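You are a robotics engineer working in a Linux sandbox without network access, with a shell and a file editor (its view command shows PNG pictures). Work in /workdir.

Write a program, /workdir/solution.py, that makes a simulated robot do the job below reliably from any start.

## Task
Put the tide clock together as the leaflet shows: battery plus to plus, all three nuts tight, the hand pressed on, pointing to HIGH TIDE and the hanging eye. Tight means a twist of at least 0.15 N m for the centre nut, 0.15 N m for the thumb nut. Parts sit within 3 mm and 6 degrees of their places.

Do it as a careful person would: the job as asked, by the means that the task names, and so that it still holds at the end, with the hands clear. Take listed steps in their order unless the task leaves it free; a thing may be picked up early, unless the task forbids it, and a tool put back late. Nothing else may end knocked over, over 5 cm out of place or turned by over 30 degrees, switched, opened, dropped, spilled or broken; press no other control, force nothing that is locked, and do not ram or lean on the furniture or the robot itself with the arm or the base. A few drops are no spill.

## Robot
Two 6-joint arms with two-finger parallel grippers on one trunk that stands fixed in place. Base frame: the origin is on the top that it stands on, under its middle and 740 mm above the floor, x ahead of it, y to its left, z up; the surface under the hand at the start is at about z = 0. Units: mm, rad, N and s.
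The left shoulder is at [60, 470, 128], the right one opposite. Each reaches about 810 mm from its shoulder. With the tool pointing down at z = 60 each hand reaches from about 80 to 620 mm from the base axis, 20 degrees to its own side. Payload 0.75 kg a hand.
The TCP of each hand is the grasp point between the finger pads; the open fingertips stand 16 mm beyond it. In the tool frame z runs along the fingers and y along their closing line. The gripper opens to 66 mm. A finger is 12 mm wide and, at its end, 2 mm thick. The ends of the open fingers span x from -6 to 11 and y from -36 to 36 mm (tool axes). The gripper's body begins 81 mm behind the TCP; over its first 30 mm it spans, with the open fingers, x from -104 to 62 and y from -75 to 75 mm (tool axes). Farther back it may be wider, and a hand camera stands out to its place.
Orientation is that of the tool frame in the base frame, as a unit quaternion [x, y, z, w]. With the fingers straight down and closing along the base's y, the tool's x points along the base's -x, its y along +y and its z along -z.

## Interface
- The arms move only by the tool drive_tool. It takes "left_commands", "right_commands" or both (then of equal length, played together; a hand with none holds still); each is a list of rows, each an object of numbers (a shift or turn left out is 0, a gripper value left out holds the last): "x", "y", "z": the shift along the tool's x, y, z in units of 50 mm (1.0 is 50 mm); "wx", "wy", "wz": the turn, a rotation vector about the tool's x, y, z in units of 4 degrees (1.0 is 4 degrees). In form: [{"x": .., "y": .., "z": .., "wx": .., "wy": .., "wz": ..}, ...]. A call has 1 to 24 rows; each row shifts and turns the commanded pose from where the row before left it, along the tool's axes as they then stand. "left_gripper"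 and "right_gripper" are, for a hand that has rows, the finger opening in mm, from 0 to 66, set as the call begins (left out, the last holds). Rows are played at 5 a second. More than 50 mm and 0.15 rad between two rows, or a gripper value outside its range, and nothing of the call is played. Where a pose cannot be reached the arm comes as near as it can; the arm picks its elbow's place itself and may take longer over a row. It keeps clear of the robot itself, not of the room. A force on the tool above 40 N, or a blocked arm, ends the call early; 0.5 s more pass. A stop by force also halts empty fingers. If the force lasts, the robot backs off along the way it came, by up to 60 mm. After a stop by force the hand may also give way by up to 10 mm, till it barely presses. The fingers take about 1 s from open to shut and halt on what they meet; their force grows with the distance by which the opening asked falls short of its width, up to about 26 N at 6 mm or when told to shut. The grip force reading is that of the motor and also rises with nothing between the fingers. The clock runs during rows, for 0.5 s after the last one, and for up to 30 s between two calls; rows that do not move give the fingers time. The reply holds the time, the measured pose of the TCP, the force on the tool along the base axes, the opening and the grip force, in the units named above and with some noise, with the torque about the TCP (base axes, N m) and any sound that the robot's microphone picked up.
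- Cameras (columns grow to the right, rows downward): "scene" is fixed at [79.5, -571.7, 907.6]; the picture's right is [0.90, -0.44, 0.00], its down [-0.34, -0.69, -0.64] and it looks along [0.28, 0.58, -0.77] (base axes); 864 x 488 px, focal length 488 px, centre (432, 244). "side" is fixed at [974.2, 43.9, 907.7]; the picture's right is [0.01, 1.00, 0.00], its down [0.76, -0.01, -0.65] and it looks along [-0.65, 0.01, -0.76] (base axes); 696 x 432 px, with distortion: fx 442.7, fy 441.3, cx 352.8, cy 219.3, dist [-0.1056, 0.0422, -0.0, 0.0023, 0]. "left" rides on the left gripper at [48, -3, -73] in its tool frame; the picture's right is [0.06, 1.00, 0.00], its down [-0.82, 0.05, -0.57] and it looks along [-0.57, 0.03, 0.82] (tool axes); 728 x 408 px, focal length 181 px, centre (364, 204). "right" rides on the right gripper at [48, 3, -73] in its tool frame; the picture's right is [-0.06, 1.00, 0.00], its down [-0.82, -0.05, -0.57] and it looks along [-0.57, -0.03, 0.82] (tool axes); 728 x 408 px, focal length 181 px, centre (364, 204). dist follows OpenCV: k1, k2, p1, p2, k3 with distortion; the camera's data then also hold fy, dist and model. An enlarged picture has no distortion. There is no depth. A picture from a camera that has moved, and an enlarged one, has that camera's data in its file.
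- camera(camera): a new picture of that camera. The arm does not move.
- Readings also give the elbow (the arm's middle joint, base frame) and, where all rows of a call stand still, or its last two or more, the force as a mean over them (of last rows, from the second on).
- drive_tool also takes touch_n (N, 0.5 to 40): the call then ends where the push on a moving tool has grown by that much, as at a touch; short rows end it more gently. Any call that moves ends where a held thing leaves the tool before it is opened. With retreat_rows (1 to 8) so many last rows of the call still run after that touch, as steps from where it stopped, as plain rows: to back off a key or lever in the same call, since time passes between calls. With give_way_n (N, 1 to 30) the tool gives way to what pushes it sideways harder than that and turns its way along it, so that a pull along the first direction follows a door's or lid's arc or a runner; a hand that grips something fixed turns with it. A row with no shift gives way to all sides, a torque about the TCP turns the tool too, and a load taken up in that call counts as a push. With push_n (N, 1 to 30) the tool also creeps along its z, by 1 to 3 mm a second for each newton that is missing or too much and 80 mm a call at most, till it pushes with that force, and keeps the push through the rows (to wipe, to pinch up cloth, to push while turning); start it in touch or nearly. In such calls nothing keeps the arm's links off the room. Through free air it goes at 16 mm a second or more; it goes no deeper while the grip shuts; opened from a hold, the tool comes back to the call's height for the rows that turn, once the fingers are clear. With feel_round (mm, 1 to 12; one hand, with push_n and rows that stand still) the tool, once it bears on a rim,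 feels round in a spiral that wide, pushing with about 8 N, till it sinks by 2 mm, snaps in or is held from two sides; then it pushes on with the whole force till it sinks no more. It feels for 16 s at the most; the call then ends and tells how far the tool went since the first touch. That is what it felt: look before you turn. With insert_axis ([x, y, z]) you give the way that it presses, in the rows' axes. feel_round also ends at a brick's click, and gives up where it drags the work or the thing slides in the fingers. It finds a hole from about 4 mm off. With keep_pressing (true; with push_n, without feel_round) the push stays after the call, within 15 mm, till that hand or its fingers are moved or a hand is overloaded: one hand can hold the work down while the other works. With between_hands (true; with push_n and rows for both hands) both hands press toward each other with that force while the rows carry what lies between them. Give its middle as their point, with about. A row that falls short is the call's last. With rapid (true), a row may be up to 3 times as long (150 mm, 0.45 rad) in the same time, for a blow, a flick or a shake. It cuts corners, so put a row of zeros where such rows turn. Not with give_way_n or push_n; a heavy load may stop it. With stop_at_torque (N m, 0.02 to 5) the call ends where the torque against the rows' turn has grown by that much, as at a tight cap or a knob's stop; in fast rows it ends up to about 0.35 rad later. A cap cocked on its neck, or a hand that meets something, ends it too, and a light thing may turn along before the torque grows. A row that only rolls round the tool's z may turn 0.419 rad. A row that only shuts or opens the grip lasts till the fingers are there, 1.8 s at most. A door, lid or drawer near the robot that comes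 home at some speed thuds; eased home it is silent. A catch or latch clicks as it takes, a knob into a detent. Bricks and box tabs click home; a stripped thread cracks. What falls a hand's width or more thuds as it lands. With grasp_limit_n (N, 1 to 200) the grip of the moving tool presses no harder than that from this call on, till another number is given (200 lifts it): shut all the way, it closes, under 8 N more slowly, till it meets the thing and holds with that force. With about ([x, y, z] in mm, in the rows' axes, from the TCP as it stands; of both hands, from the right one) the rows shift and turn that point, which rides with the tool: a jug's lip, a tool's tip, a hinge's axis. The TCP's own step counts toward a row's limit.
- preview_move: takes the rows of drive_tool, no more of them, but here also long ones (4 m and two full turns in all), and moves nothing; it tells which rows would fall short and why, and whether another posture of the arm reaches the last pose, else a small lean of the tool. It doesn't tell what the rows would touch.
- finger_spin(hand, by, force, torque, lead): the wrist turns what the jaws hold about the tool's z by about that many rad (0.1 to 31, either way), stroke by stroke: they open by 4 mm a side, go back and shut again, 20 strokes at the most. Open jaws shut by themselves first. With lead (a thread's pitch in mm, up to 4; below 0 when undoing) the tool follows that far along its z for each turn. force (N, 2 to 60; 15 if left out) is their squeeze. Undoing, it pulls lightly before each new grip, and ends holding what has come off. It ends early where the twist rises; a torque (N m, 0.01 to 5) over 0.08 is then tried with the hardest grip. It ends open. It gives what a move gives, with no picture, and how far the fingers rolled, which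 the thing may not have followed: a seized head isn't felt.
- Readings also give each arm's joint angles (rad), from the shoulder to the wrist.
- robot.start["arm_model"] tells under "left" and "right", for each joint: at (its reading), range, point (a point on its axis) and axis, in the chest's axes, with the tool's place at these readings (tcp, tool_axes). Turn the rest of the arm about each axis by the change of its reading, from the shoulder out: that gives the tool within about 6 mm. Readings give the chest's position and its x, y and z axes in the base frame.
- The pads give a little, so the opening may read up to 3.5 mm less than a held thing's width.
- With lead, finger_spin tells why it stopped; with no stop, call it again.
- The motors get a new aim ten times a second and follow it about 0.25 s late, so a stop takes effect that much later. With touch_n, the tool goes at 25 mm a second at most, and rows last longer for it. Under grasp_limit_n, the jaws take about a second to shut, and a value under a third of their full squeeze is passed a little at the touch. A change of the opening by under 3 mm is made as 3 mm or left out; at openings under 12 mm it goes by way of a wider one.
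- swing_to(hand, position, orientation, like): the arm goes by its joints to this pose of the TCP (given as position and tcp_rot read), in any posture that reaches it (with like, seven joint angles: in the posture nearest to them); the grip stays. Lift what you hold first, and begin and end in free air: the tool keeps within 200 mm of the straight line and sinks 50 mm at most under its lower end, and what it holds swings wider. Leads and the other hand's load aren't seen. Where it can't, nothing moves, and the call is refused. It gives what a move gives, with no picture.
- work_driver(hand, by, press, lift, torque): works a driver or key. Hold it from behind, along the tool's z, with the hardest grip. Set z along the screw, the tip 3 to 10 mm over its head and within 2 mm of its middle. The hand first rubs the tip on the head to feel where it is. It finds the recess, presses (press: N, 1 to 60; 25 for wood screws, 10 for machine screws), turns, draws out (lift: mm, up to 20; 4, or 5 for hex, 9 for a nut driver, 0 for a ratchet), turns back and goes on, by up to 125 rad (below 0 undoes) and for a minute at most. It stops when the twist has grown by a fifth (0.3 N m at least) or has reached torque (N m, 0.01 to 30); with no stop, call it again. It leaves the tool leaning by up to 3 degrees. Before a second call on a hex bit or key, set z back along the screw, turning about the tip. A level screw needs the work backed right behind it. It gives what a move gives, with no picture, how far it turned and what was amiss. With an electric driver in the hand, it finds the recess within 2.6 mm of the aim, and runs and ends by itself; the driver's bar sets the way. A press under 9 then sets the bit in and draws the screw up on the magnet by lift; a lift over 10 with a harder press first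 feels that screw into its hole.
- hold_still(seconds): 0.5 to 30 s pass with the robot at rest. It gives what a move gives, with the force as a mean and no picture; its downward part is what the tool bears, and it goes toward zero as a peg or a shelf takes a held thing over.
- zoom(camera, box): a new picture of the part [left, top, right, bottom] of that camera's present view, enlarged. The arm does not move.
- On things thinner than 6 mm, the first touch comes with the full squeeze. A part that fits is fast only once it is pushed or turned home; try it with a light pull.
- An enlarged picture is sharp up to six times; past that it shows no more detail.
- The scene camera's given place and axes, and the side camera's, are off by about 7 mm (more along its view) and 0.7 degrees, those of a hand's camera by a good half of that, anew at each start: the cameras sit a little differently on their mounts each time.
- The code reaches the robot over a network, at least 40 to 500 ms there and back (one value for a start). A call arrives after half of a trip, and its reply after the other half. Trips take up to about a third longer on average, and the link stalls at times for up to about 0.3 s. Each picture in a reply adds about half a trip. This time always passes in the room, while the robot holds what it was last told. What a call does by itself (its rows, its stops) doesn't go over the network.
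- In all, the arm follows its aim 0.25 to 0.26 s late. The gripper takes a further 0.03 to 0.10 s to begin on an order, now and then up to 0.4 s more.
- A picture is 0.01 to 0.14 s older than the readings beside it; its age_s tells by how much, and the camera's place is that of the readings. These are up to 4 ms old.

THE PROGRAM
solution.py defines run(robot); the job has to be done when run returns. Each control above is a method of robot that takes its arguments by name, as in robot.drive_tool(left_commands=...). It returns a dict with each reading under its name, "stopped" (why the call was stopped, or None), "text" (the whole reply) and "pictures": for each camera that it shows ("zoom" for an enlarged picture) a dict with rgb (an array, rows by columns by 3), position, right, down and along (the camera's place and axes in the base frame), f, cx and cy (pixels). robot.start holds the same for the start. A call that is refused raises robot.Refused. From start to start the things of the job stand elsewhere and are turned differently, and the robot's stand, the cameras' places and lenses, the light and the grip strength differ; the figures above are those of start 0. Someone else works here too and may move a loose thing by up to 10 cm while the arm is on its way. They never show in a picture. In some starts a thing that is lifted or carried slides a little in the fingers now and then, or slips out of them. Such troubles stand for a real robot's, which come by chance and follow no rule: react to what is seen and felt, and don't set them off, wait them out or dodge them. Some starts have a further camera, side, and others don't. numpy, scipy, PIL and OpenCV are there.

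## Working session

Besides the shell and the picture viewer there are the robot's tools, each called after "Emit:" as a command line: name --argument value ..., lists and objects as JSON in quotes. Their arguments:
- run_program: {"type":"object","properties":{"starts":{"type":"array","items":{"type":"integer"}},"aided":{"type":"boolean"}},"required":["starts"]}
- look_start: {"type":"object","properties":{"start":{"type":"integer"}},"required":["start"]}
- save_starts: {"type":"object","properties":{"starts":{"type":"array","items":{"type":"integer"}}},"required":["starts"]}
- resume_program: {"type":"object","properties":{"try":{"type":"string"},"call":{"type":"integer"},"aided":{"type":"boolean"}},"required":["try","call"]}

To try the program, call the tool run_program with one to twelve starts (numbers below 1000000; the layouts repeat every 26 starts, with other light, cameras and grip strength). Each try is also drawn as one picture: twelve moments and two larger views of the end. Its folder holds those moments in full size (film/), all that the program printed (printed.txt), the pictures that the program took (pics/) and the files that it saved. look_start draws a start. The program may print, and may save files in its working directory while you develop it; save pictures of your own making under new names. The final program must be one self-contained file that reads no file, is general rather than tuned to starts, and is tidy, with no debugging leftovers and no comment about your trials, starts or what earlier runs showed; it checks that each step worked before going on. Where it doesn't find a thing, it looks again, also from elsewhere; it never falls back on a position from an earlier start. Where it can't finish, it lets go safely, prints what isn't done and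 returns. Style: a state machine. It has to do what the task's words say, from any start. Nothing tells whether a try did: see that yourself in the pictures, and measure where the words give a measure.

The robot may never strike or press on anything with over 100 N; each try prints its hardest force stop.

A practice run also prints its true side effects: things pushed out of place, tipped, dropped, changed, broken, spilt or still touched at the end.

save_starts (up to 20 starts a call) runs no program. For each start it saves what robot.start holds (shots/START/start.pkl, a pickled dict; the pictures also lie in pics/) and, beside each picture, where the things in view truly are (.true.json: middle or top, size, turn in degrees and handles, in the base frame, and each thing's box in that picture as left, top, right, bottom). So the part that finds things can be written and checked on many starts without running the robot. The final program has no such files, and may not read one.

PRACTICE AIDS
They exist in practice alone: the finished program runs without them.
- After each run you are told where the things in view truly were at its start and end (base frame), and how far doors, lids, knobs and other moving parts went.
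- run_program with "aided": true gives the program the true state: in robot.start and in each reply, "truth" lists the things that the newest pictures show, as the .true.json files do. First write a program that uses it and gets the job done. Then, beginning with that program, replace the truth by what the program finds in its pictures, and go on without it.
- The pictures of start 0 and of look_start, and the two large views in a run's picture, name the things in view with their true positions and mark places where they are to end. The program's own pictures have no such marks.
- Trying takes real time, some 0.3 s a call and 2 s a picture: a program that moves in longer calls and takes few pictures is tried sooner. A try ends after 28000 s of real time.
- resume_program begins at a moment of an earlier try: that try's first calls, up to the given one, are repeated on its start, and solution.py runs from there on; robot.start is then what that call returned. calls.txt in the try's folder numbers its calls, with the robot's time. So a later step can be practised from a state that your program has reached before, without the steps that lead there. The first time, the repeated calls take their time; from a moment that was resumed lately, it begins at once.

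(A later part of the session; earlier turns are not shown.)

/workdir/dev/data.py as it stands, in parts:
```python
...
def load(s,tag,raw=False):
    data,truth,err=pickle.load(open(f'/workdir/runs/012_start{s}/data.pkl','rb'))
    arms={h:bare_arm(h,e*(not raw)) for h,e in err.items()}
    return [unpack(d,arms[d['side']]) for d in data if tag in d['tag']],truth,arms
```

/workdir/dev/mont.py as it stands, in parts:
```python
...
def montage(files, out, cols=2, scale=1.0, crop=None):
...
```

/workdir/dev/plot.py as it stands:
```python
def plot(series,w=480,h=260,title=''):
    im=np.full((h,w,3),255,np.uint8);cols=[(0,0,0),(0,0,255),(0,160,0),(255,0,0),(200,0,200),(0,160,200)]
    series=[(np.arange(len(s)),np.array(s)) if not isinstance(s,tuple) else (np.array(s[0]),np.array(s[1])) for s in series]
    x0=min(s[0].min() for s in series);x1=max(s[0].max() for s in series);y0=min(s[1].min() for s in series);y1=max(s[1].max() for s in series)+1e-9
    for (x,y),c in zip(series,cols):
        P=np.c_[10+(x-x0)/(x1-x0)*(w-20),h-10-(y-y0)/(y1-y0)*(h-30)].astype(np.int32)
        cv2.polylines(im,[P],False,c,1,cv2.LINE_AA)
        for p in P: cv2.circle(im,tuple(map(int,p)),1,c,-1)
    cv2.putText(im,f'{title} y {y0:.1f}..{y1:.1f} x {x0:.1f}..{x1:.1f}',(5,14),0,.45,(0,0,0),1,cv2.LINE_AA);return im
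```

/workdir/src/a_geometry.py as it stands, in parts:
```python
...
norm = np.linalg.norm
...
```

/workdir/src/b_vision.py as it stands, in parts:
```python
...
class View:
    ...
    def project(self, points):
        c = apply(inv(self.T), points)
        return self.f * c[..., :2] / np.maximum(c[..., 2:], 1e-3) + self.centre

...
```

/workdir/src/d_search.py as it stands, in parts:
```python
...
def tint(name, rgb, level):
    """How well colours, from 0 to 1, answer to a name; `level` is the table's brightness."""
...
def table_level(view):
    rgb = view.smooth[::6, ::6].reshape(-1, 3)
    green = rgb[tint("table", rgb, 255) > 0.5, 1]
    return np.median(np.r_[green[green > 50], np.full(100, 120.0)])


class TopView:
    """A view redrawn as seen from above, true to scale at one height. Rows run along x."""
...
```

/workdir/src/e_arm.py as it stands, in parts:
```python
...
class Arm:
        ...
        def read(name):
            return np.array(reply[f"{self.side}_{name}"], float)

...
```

```bash
cd /workdir; cat src/e_arm.py src/f_calib.py; cat dev/e8.py
```

```text
# -------------------------------------------------------------------- arms

CAMERA_MOUNT = {"left": pose(turn([-0.48981, -0.46165, 1.4598]), [47.6, -2.85, -73]),
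                "right": pose(turn([-0.46949, -0.49722, 1.57475]), [47.6, 2.85, -73])}
CAMERA_F, CAMERA_SIZE = 181.0, np.array([728, 408])
ERROR_SIZES = np.r_[10, 3, 2, 0.005, 0.012, 0.012,       # the arm's foot
                    0.008, 0.04, 0.04, 0.04,             # zeros of the elbow and wrist joints
                    5, 5, 5, 0.006, 0.006, 0.006]        # the camera on its mount
ROW_NAMES, ROW_UNITS = ("x", "y", "z", "wx", "wy", "wz"), np.repeat([50, 4 * DEG], 3)
OPEN = 66


class Trouble(Exception):
    """A step did not work out; the state machine decides how to go on."""


class Arm:
    """One arm with its camera. Poses are true ones: the readings, corrected by calibration."""

    def __init__(self, robot, side, obstacles):
        self.robot, self.side, self.obstacles = robot, side, obstacles
        self.held, self.adrift = None, True
        self.set_errors(np.zeros(len(ERROR_SIZES)))
        self.note(robot.start)
        self.aim = self.q
        self.home = pointing_down(SHOULDER[side] + (260, 0, 110))

    # ---- where it is

    def set_errors(self, errors):
        foot = shift(*SHOULDER[self.side])
        self.errors = errors
        self.base = nudge(foot, errors[:6]) @ inv(foot)
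        self.zeros = np.r_[0, 0, errors[6:10]]
        self.mount = nudge(np.eye(4), errors[10:]) @ CAMERA_MOUNT[self.side]

    def tool_at(self, q):
        return self.base @ forward(self.side, q + self.zeros)

    @property
    def tool(self):
        return self.tool_at(self.q)

    def joints_for(self, T):
        q = inverse(self.side, inv(self.base) @ T)
        return q - self.zeros if q is not None and within_limits(q - self.zeros) else None

    def note(self, reply):
        """Take the readings; the tool's pose sharpens the coarser joint angles."""
        def read(name):
            return np.array(reply[f"{self.side}_{name}"], float)

        q = np.delete(read("joint angles"), 2) * JOINT_SIGNS[self.side]
        T = forward(self.side, q)
        weights = np.repeat([0.04, 2.5], 3)
        miss = np.r_[read("position") - T[:3, 3],
                     rotvec(Rotation.from_quat(read("tcp_rot")).as_matrix() @ T[:3, :3].T)]
        J = jacobian(self.side, q, T[:3, 3]) * weights[:, None]
        self.q = q + np.linalg.solve(J.T @ J + np.eye(6), J.T @ (miss * weights))
        self.opening, self.force = float(read("grip_width")), read("wrist_force")

    def call(self, control, **arguments):
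        try:
            reply = getattr(self.robot, control)(**arguments)
        except self.robot.Refused as refusal:
            raise Trouble(f"{control} was refused: {refusal}")
        if f"{self.side}_position" in reply:
            self.note(reply)
        return reply

    # ---- keeping clear

    def clearance(self, T, opening, ignore=(), load=None):
        """The least room in mm around the gripper, the forearm and the load."""
        q = self.joints_for(T)
        if q is None:
            return -np.inf
        points, room = gripper_points(round(opening))
        elbow, wrist = (F[:3, 3] for F in link_frames(self.side, q)[1:3])
        points = np.r_[apply(T, points), np.linspace(elbow, wrist, 9)]
        room = np.r_[room, np.full(9, 45)]
        if load is not None:
            points, room = np.r_[points, apply(T, load)], np.r_[room, np.zeros(len(load))]
        least = (points[:, 2] - room).min()
        for thing in self.obstacles:
            if thing.T is not None and thing not in ignore:
                near = norm(points - thing.T[:3, 3], axis=1) < thing.extent + room + 40
                if near.any():
                    gaps = thing.shape.distance(apply(inv(thing.T), points[near]))
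                    least = min(least, (gaps - room[near]).min())
        return least

    def steps(self, a, b, mm, angle):
        """Joint positions from a to b, so close that no step exceeds mm or angle."""
        count = 1
        while True:
            path = np.linspace(a, b, count + 1)
            poses = [forward(self.side, q) for q in path]
            moves = np.array([between(A, B) for A, B in zip(poses, poses[1:])])
            excess = max(norm(moves[:, :3], axis=1).max() / mm, norm(moves[:, 3:], axis=1).max() / angle,
                         np.abs(b - a).max() / count / (2 * angle))
            if excess <= 1:
                return list(path[1:])
            count = max(count + 1, int(count * excess))

    def route(self, T):
        """Waypoints to T that keep clear of everything: straight, over the top, or round."""
        load = apply(self.held.in_hand, self.held.shape.points[::6]) if self.held else None

        def room(q):
            return self.clearance(self.tool_at(q), self.opening, load=load)

        def raised(P, height):
            inward = unit((SHOULDER[self.side] - P[:3, 3]) * [1, 1, 0])
            tries = (self.joints_for(shift(*(pull * inward + max(height - P[2, 3], 0) * Z)) @ P)
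                     for pull in (0, 25, 60, 120))
            return next((q for q in tries if q is not None), None)

        goal = self.joints_for(T)
        if goal is None:
            raise Trouble(f"the {self.side} arm can't reach {T[:3, 3].round()}")
        here = np.clip(self.q, JOINT_LOW + 1e-3, JOINT_HIGH - 1e-3)
        needed = min(22, room(here) - 2, room(goal) - 2)
        ends = [[], *([raised(self.tool, z), raised(T, z)] for z in (140, 220))]
        routes = ends + [[a, via, b] for a, b in ends[1:]
                         for via in (np.r_[a[:5], b[5]], np.r_[b[:5], a[5]], self.joints_for(self.home))
                         if a is not None and b is not None]
        for vias in routes:
            stops = [here, *(q for q in vias if q is not None), goal]
            if all(room(q) > needed for a, b in zip(stops, stops[1:]) for q in self.steps(a, b, 25, 0.25)):
                return stops[1:]
        raise Trouble(f"the {self.side} arm has no free way to {T[:3, 3].round()}")

    # ---- moving

    def drive(self, aims, opening=None, **options):
        """Command these joint positions, one per row. Returns why it stopped, if it did."""
        poses = [forward(self.side, q) for q in (self.aim, *aims)]
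        rows = [dict(zip(ROW_NAMES, (between(A, B) / ROW_UNITS).tolist())) for A, B in zip(poses, poses[1:])]
        if opening is not None:
            options[f"{self.side}_gripper"] = float(opening)
        for first in range(0, len(rows), 24):
            reply = self.call("drive_tool", **{f"{self.side}_commands": rows[first:first + 24]}, **options)
            stopped = reply["stopped"] or ("out of reach" if "out of reach" in reply["text"] else None)
            if stopped or "push_n" in options:
                self.aim, self.adrift = self.q, True
                return stopped
        self.aim = aims[-1]

    def swing(self, q):
        """A move by the joints, after which the commanded pose is known for sure."""
        T = forward(self.side, q)
        reply = self.call("swing_to", hand=self.side, position=T[:3, 3].tolist(),
                          orientation=Rotation.from_matrix(T[:3, :3]).as_quat().tolist(),
                          like=np.insert(q * JOINT_SIGNS[self.side], 2, 0).tolist())
        self.aim, self.adrift = (self.q, True) if reply["stopped"] else (q, False)
        return reply["stopped"]

    def travel(self, T, rest=2):
        """Go through free air to T and rest there for so many rows."""
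        stops = [self.q, *self.route(T)]
        path = [q for a, b in zip(stops, stops[1:]) for q in self.steps(a, b, 42, 0.13)]
        stopped = self.swing(path[0]) if self.adrift else None
        stopped = stopped or self.drive(self.steps(self.aim, path[0], 42, 0.13) + path[1:] + path[-1:] * rest)
        if stopped:
            raise Trouble(f"the {self.side} arm was stopped: {stopped}")

    def straight(self, a, b, mm):
        """Joint positions that take the tool in a straight line from a to b."""
        A = forward(self.side, a)
        move = between(A, forward(self.side, b))
        count = int(max(norm(move[:3]) / mm, norm(move[3:]) / 0.1)) + 1
        path = [inverse(self.side, nudge(A, move * i / count)) for i in range(1, count)]
        return [q for q in path if q is not None] + [b]

    def glide(self, T, mm=8, rest=2, **options):
        """A straight move to T that allows for how far the arm now trails its command."""
        goal = self.joints_for(T)
        if goal is None:
            raise Trouble(f"the {self.side} arm can't reach {T[:3, 3].round()}")
        aim = self.aim + goal - self.q
        return self.drive(self.straight(self.aim, aim, mm) + [aim] * rest, **options)

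    def grip(self, opening, rows=3):
        self.drive([self.aim] * rows, opening)

    # ---- looking

    def picture(self, box):
        low = np.clip(np.round(box[:2]), 0, CAMERA_SIZE - 40)
        high = np.clip(np.round(box[2:]), low + 40, CAMERA_SIZE)
        reply = self.call("zoom", camera=self.side, box=[int(edge) for edge in (*low, *high)])
        view = View(reply["pictures"]["zoom"])
        view.q = inverse(self.side, view.T @ inv(CAMERA_MOUNT[self.side]))
        view.tool = self.tool_at(self.q if view.q is None else view.q)
        view.T = view.tool @ self.mount
        view.screens = [(finger_shape(self.opening), view.tool, 1.0 if self.errors.any() else 8.0)]
        return view

    def look(self, points, margin):
        """An enlarged picture of these points and so many mm around them."""
        c = apply(inv(self.tool @ self.mount), np.atleast_2d(points))
        depth = np.maximum(c[:, 2:], 30)
        low = (CAMERA_F * (c[:, :2] - margin) / depth).min(0)
        high = (CAMERA_F * (c[:, :2] + margin) / depth).max(0)
        middle, half = (low + high + CAMERA_SIZE) / 2, np.maximum((high - low) / 2, CAMERA_SIZE / 12)
        return self.picture(np.r_[middle - half, middle + half])

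    def vantage(self, point, distance, yaw, lean=0.0, aside=0.0):
        """The tool pose from which the camera sees a point clear of the fingers."""
        T = pointing_down(0 * Z, yaw, lean)
        return shift(*(point - apply(T, self.mount[:3, 3] + distance * unit(np.array([-0.22, aside, 1]))))) @ T


# ------------------------------------------------------------- calibration

class Sighting:
    """A shape's pose in the camera's frame, with weights for a least-squares fit."""

    def __init__(self, view, found):
        self.q, self.T = view.q, inv(view.T) @ found.T
        doubt = np.linalg.inv(found.information + spread(100, 100)) + np.linalg.inv(spread(0.12, 0.05))
        self.weights = np.linalg.cholesky(np.linalg.inv(doubt)).T

    def misses(self, camera, T):
        return self.weights @ between(T, camera @ self.T)


def calibrate(arm, fingers, sightings, back, freedom):
    """Fit the arm's errors so that all its pictures agree on where the back is."""
    def moved(x):
        return back @ upright((freedom * x[0], freedom * x[1], 0), freedom * x[2] / 200)

    def misses(x):
        arm.set_errors(x[3:] * ERROR_SIZES)
        T = moved(x)
        return np.concatenate([x, fingers.misses(arm.mount, np.eye(4)),
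                               *(s.misses(arm.tool_at(s.q) @ arm.mount, T) for s in sightings)])

    x = least_squares(misses, np.r_[0, 0, 0, arm.errors / ERROR_SIZES], loss="soft_l1", f_scale=2,
                      max_nfev=15, ftol=1e-4).x
    misfit = np.abs(misses(x)[len(x) + 6:]).reshape(-1, 6).max(1)
    return moved(x), misfit


def calibration_poses(arm, point):
    """Free poses that look at the point, each as unlike the ones before as can be."""
    draws = np.random.default_rng(0).uniform([190, -np.pi, -0.15, -0.25], [330, np.pi, 0.7, 0.25], (400, 4))
    poses = [T for T in (arm.vantage(point, *draw) for draw in draws)
             if (q := arm.joints_for(T)) is not None and 0.45 < q[4] < 1.85 and abs(q[3]) < 1.2 and q[2] > 0.7
             and T[2, 3] > 125 and arm.clearance(T, OPEN) > 35]
    joints = np.array([arm.joints_for(T) for T in poses]).reshape(-1, 6) * [3, 1.5, 1.5, 1, 1, 0.5]
    gaps = 10 - norm(joints - np.median(joints, axis=0), axis=1)
    for _ in poses:
        best = gaps.argmax()
        gaps = np.minimum(gaps, norm(joints - joints[best], axis=1))
        yield poses[best]
import pickle,time,os
np.set_printoptions(precision=2,suppress=True,linewidth=200);cv2.setNumThreads(1)
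class Thing:
    def __init__(s,shape,T,extent): s.shape,s.T,s.extent=shape,T,extent
def pack(v,tag,side): return dict(tag=tag,side=side,png=cv2.imencode('.png',v.rgb)[1],q=v.q,f=v.f,centre=v.centre)
class R:
    def __init__(s,r): s.r=r;s.start=r.start;s.Refused=r.Refused;s.truth={};s.eat(r.start)
    def eat(s,r):
        for t in r.get('truth') or []:
            n=t['name']
            if n=='thumb nut':
                n=([k for k in s.truth if k.startswith(n) and norm(np.array(s.truth[k]['centre'])-t['centre'])<8]+[n+str(len(s.truth))])[0]
            s.truth[n]=t
    def __getattr__(s,n):
        def f(**k):
            r=getattr(s.r,n)(**k);s.eat(r);return r
        return f
def run(robot):
    out=open('out.txt','w',1);robot=R(robot);data=[];t0=time.time()
    obst=[Thing(stand_shape(),np.eye(4),2000)]
    arms={h:Arm(robot,h,obst) for h in SHOULDER}
    def best(a,p,ds,yaws,leans=(0,.2,.4,.6),aside=0):
        for d in ds:
            for lean in leans:
                for yaw in yaws:
                    T=a.vantage(np.array(p,float),d,yaw,lean,aside);q=a.joints_for(T)
                    if q is not None and q[4]<2.0 and a.clearance(T,66)>25: return T
    for h in ('right','left'):
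        a=arms[h];a.travel(shift(z=90)@a.home)
        for y,xs in (((420,(130,320,510)),(120,(510,320,130))) if h=='left' else ((-220,(510,320,130)),)):
            for x in xs:
                T=best(a,(x,y,0),(400,),(0,np.pi,.5,-.5,1,-1))
                if T is None: print('novantage',x,y,file=out);continue
                a.travel(T,3);data.append(pack(a.picture(np.array([182,0,546,204])),'survey',h))
        a.travel(shift(z=90)@a.home);a.travel(a.home)
    t=robot.truth['tide clock leaflet'];obst.append(Thing(leaflet_shape(),upright([*t['centre'][:2],0],(t['yaw']+90)*DEG)@shift(-85),450))
    t=robot.truth['tide clock back'];B=upright([*t['centre'][:2],0],(t['yaw']+90)*DEG)@shift(-8.5);sh=back_shape();obst.append(Thing(sh,B,110))
    rng=np.random.default_rng(0)
    for h in SHOULDER:
        a=arms[h];v=a.look(apply(a.tool,[(3,-40,8),(3,40,8)]),14);v.screens=[];data.append(pack(v,'fingers',h))
        f=max([fit([v],finger_shape(66),v.tool@shift(*rng.normal(size=3)*4),spread(8,.4),5) for _ in range(20)],key=lambda f:f.count);print('fingers',f.share,between(v.tool,f.T),file=out)
        fg=Sighting(v,f);S=[]
        for i,T in zip(range(9),calibration_poses(a,B[:3,3]+25*Z)):
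            a.travel(T,4);v=a.look(B[:3,3]+25*Z,115 if i<3 else 100);data.append(pack(v,'back',h))
            for Rr in (0,8,24):
                f=max([fit([v],sh,shift(dx,dy)@B,spread(15,4),6) for dx in range(-Rr,Rr+1,8) for dy in range(-Rr,Rr+1,8)],key=lambda f:f.count)
                f=max([fit([v],sh,nudge(f.T,rng.normal(size=6)*[1.5,1.5,1.5,.02,.02,.01]),spread(50,20),3) for _ in range(3)]+[f],key=lambda f:f.count)
                if f.share>.8:break
            if f.share>.75 and f.count>200: S.append(Sighting(v,f));_,mis=calibrate(a,fg,S,B,1e-3)
            print(h,i,Rr,round(f.share,2),f.count,between(B,f.T)*[1,1,1,57,57,57],file=out)
        print(mis,a.errors/ERROR_SIZES,round(time.time()-t0),round(time.process_time()),file=out)
        for n,t in list(robot.truth.items()):
            if any(k in n for k in('back','board','leaflet')) or not any(k in n for k in('nut','clock','dial','rim','battery')) or (t['centre'][1]>60)!=(h=='left'): continue
            p=np.array(t['centre']);rad=np.arctan2(*(p-SHOULDER[h])[1::-1]);r=max(t['size'])/2
            for k,aside in enumerate((-.28,.28)):
                T=best(a,p,(150+r,200+r,260+r),rad+np.array([0,.6,-.6,1.2,-1.2]),aside=aside)
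                if T is None: print('novantage',n,file=out);continue
                try: a.travel(T,4)
                except Trouble as e: print(n,e,file=out);continue
                data.append(pack(a.look(p,r+12),n,h));data[-1]['truth']=robot.truth[n]
        a.travel(a.home)
    pickle.dump((data,robot.truth,{h:arms[h].errors for h in arms}),open('data.pkl','wb'));print(round(time.time()-t0),round(time.process_time()))
```

View /workdir/start0/pics/000_side.png

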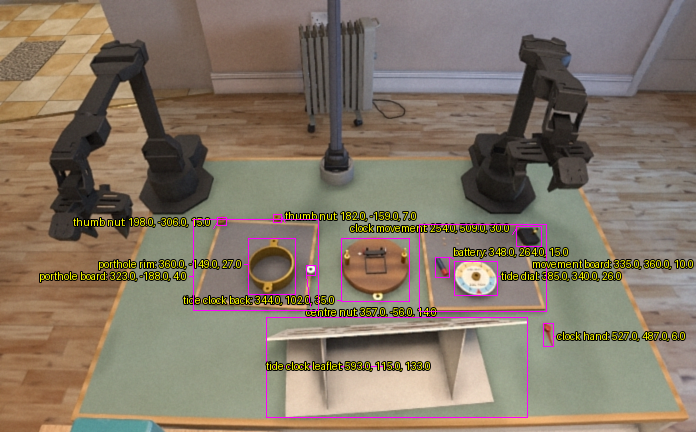

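```bash
cd /workdir; cat dev/ld.py dev/data.py dev/t_det.py dev/mont.py; cat dev/viz.py | head -40; ls runs; ls runs/012_start26; cat runs/012_start26/calls.txt | head -20
```

```text
import sys,pickle,glob
sys.path.insert(0,'/workdir/dev')
for f in sorted(glob.glob('/workdir/src/*.py')): exec(compile(open(f).read(),f,'exec'))
np.set_printoptions(precision=2,suppress=True,linewidth=200)
from mont import montage
exec(open('/workdir/dev/viz.py').read())
exec(open('/workdir/dev/plot.py').read())
exec(open('/workdir/dev/ld.py').read())
def bare_arm(h,e):
    a=Arm.__new__(Arm);a.side=h;a.set_errors(e);a.obstacles=[];a.held=None;return a
def unpack(d,a):
    v=View(dict(rgb=cv2.imdecode(d['png'],1),right=X,down=Y,along=Z,position=0*Z,f=d['f'],cx=d['centre'][0]+.5,cy=d['centre'][1]+.5))
    v.q=d['q'];v.tool=a.tool_at(v.q);v.T=v.tool@a.mount;v.screens=[(finger_shape(d.get('opening',66)),v.tool,1. if a.errors.any() else 8.)];v.tag=d['tag'];v.side=d['side'];v.truth=d.get('truth');return v
def load(s,tag,raw=False):
    data,truth,err=pickle.load(open(f'/workdir/runs/012_start{s}/data.pkl','rb'))
    arms={h:bare_arm(h,e*(not raw)) for h,e in err.items()}
    return [unpack(d,arms[d['side']]) for d in data if tag in d['tag']],truth,arms
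exec(open('/workdir/dev/data.py').read())
import time
cv2.setNumThreads(1)
NM={'back':'tide clock back','battery':'battery','movement':'clock movement','dial':'tide dial','centre nut':'centre nut','hand':'clock hand','rim':'porthole rim','thumb nut':'thumb nut'}
parts=[make_back()]+make_parts()[:-1]
if len(sys.argv)>3: parts=[p for p in parts if p.name in sys.argv[3:]]
for s in range(int(sys.argv[1]),int(sys.argv[2])):
    V,tr,_=load(s,'survey');t0=time.time();out=[]
    for p in parts:
        C=candidates(V,p,lambda a,b:True,10 if 'nut' in p.name else 5)
        ts=[np.array(t['centre'][:2]) for k,t in tr.items() if k.startswith(NM[p.name])]
        out.append(p.name[:4]+':'+','.join(f"{m:.2f}"+('*' if min(norm(apply(T,p.face)[:2]-t) for t in ts)<20 else '') for m,T in C[:4 if 'nut' in p.name else 2]))
    print(s,' '.join(out).replace('0.','.'),round(time.time()-t0,1))
import sys, cv2, numpy as np
def montage(files, out, cols=2, scale=1.0, crop=None):
    ims=[cv2.imread(f) if isinstance(f,str) else f for f in files]
    if crop: ims=[i[crop[1]:crop[3],crop[0]:crop[2]] for i in ims]
    h=max(i.shape[0] for i in ims); w=max(i.shape[1] for i in ims)
    rows=(len(ims)+cols-1)//cols
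    M=np.zeros((rows*h,cols*w,3),np.uint8)
    for k,i in enumerate(ims):
        r,c=divmod(k,cols); M[r*h:r*h+i.shape[0],c*w:c*w+i.shape[1]]=i
        if isinstance(files[k],str):
            cv2.putText(M,'/'.join(files[k].split('/')[-3:])[-34:],(c*w+3,r*h+int(14/scale)),0,0.42/scale,(0,255,255),max(1,int(1/scale)),cv2.LINE_AA)
    if scale!=1: M=cv2.resize(M,None,fx=scale,fy=scale,interpolation=cv2.INTER_AREA if scale<1 else cv2.INTER_CUBIC)
    cv2.imwrite(out,M)
if __name__=='__main__':
    a=sys.argv[1:]
    crop=None
    if a[3].startswith('crop='): crop=list(map(int,a.pop(3)[5:].split(',')))
    montage(a[3:],a[0],int(a[1]),float(a[2]),crop)
def overlay(view,items,screens=(),scale=2,crop=None):
    im=cv2.resize(view.rgb[...,::-1],None,fx=scale,fy=scale,interpolation=cv2.INTER_CUBIC)
    cols=[(0,255,0),(255,0,255),(255,255,0),(0,0,255)]
    for k,(shape,T) in enumerate(items):
        P,_=shape.seen_from(apply(inv(T),view.T[:3,3]));P=apply(T,P)
        for u in view.project(P[view.shows(P,screens)]):
            u=((u+.5)*scale-.5)
            cv2.circle(im,(int(u[0]*16),int(u[1]*16)),12,cols[k%4],-1,cv2.LINE_AA,4)
    if crop: im=im[crop[1]*scale:crop[3]*scale,crop[0]*scale:crop[2]*scale]
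    return im
def load_views(run):
    st,log=pickle.load(open(f'/workdir/runs/{run}/log.pkl','rb'))
    last=st;out=[]
    for n,k,r,c in log:
        if 'left_position' in r: last=r
        for p in r.get('pictures',{}).values():
            v=View(p);v.side=k['camera'];v.last=last;v.truth=r.get('truth');v.kind=n;v.cmd=c
            if v.side in SHOULDER:
                v.tcp=pose(Rotation.from_quat(last[v.side+'_tcp_rot']).as_matrix(),last[v.side+'_position'])
                v.q=np.array(last[v.side+'_joint angles'])[[0,1,3,4,5,6]]*JOINT_SIGNS[v.side]
            out.append(v)
    return out
def file_view(path):
    import json
    p=json.load(open(path.replace('.png','.json')));p['rgb']=cv2.imread(path)[...,::-1]
    return View(p)
def fit_dims(make,dims,free,items,rounds=(1.5,1,.7,.5,.3,.3),verbose=True):
    """items: list of [views,T,screens]; refines dims and the poses together"""
    dims=dict(dims)
    for reach in rounds:
      for it in range(2):
        sh=make(dims);n=len(free)
        alt=[]
        for k in free:
            for e in (1e-4,-1e-4):
                a=make({**dims,k:dims[k]+e})
                if a.points.shape==sh.points.shape and a.flanks.shape==sh.flanks.shape: break
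            else: raise Exception(k)
            alt.append((a,e))
        N=n+6*len(items);H=np.eye(N)*1e-2;g=np.zeros(N);sq=[]
002_start0
003_start0
004_start0
005_start0
006_start0
006_start26
007_start1
007_start2
007_start3
007_start4
012_start26
012_start27
012_start28
012_start29
012_start30
012_start31
012_start32
012_start33
012_start34
012_start35
012_start36
012_start37
calls.txt
data.pkl
film.png
out.txt
printed.txt
solution.py
1 0.9 s swing_to
2 2.7 s drive_tool
3 5.5 s drive_tool
4 5.6 s zoom
5 7.6 s drive_tool
6 7.7 s zoom
7 10.2 s drive_tool
8 10.2 s zoom
9 13.3 s drive_tool
10 14.9 s drive_tool
11 15.8 s swing_to
12 17.6 s drive_tool
13 23.0 s drive_tool
14 24.4 s drive_tool
15 24.5 s zoom
16 30.0 s drive_tool
17 31.3 s drive_tool
18 31.4 s zoom
19 33.7 s drive_tool
20 33.8 s zoom
```

```bash
cd /workdir; cat > dev/t_mos.py <<'E'
exec(open('/workdir/dev/data.py').read())
ims=[]
for s in map(int,sys.argv[1:]):
    V,tr,_=load(s,'survey')
    tops=[TopView(v,4,2,TABLE_LOW,TABLE_HIGH) for v in V]
    W=[t.shown*np.exp(-(norm(t.points[...,:2]-v.T[:2,3],axis=2)/120)**2)+1e-30 for t,v in zip(tops,V)]
    rgb=sum(t.rgb*w[...,None] for t,w in zip(tops,W))/sum(W)[...,None]
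    bare=sum(tint('table',t.rgb,table_level(v))*w for t,w,v in zip(tops,W,V))/sum(W)
    ims+=[rgb[::-1,::-1,::-1].astype(np.uint8),cv2.cvtColor((bare[::-1,::-1]*255).astype(np.uint8),cv2.COLOR_GRAY2BGR)]
    print(s,[(k[:8],t['centre'],t['yaw'],t['size']) for k,t in tr.items() if 'board' in k or 'leaf' in k])
montage(ims,'tmp/m.png',2,1)
E
OPENBLAS_NUM_THREADS=1 python3 dev/t_mos.py 28 31 33
```

```text
28 [('movement', [345.0, 367.0, 10.0], -91.0, [270.0, 260.0, 20.0]), ('porthole', [335.0, -160.0, 4.0], -90.0, [270.0, 260.0, 8.0]), ('tide clo', [600.0, 100.0, 133.0], -90.0, [420.0, 193.0, 265.0])]
31 [('movement', [335.0, 360.0, 10.0], -90.0, [270.0, 260.0, 20.0]), ('porthole', [330.0, -151.0, 4.0], -84.0, [270.0, 260.0, 8.0]), ('tide clo', [600.0, 118.0, 133.0], -89.0, [420.0, 193.0, 265.0])]
33 [('movement', [335.0, 360.0, 10.0], -90.0, [270.0, 260.0, 20.0]), ('porthole', [301.0, -155.0, 4.0], -88.0, [270.0, 260.0, 8.0]), ('tide clo', [594.0, 73.0, 133.0], -86.0, [420.0, 193.0, 265.0])]
```

View /workdir/tmp/m.png

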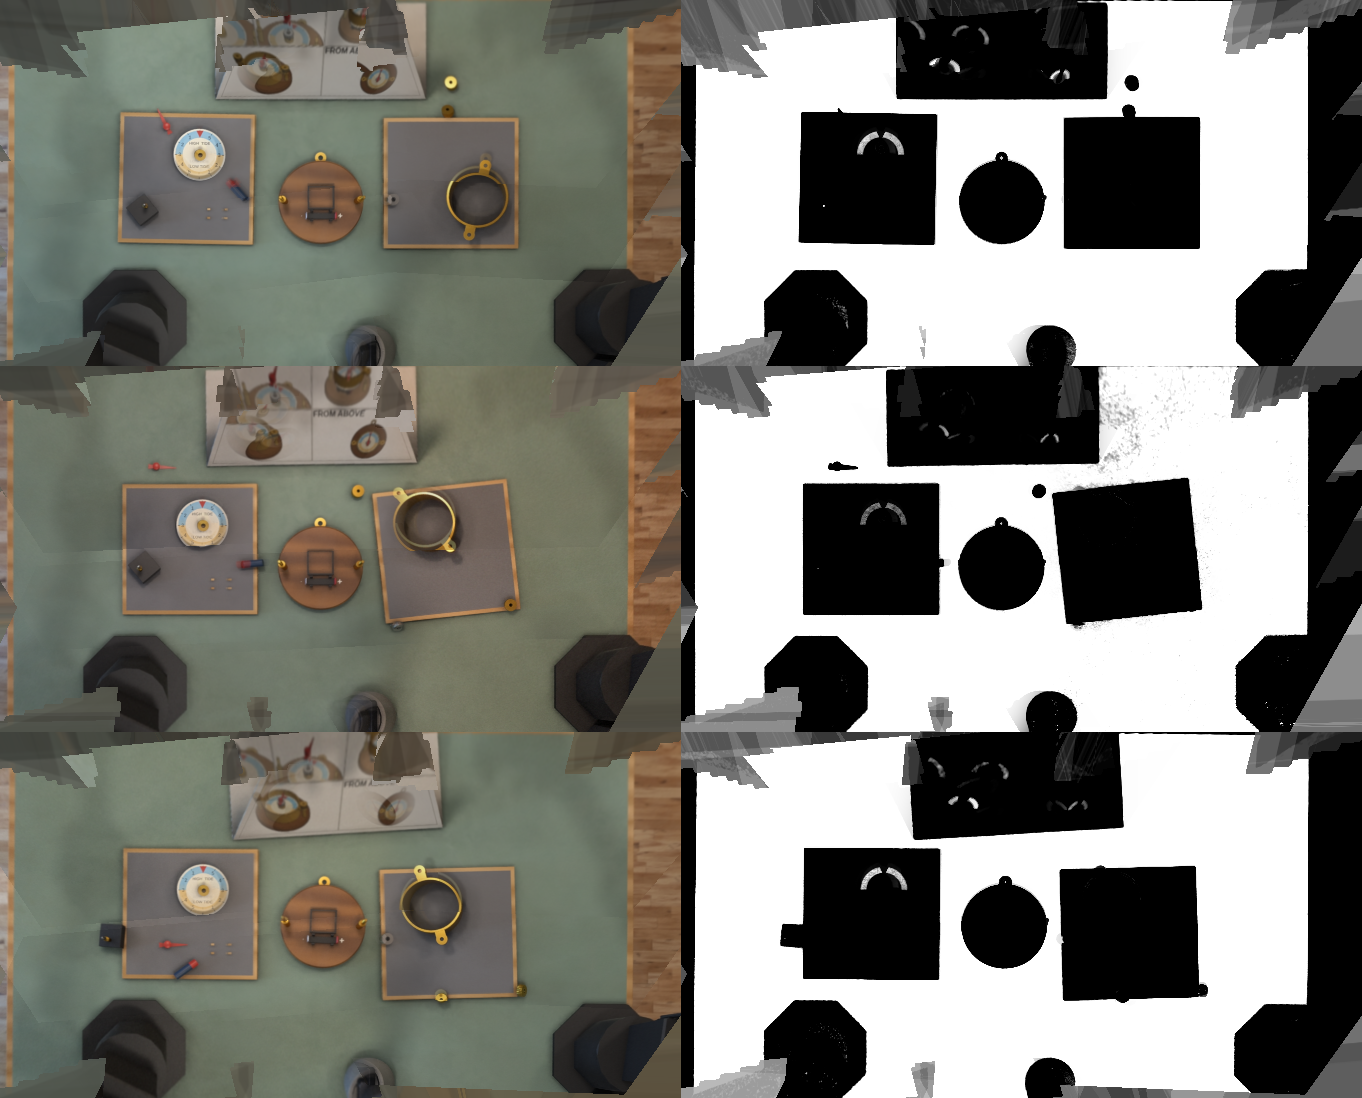

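```bash
cd /workdir; cat > dev/t_peg.py <<'E'
exec(open('/workdir/dev/data.py').read())
ims=[]
for s in (28,29,31,33):
    V,tr,_=load(s,'survey')
    b=np.array(tr['movement board']['centre'][:2])
    for c,lev in ((b+(-70,-58),16),(np.array(tr['clock movement']['centre'][:2]),25)):
        v=min(V,key=lambda v:norm(v.project(np.r_[c,lev])-v.size/2))
        t=TopView(v,lev,.3,c-48,c+48)
        ims.append(np.clip(t.rgb[::-1,::-1,::-1]*1.4,0,255).astype(np.uint8))
montage(ims,'tmp/m.png',4,1)
E
OPENBLAS_NUM_THREADS=1 python3 dev/t_peg.py
```

```text
(no output)
```

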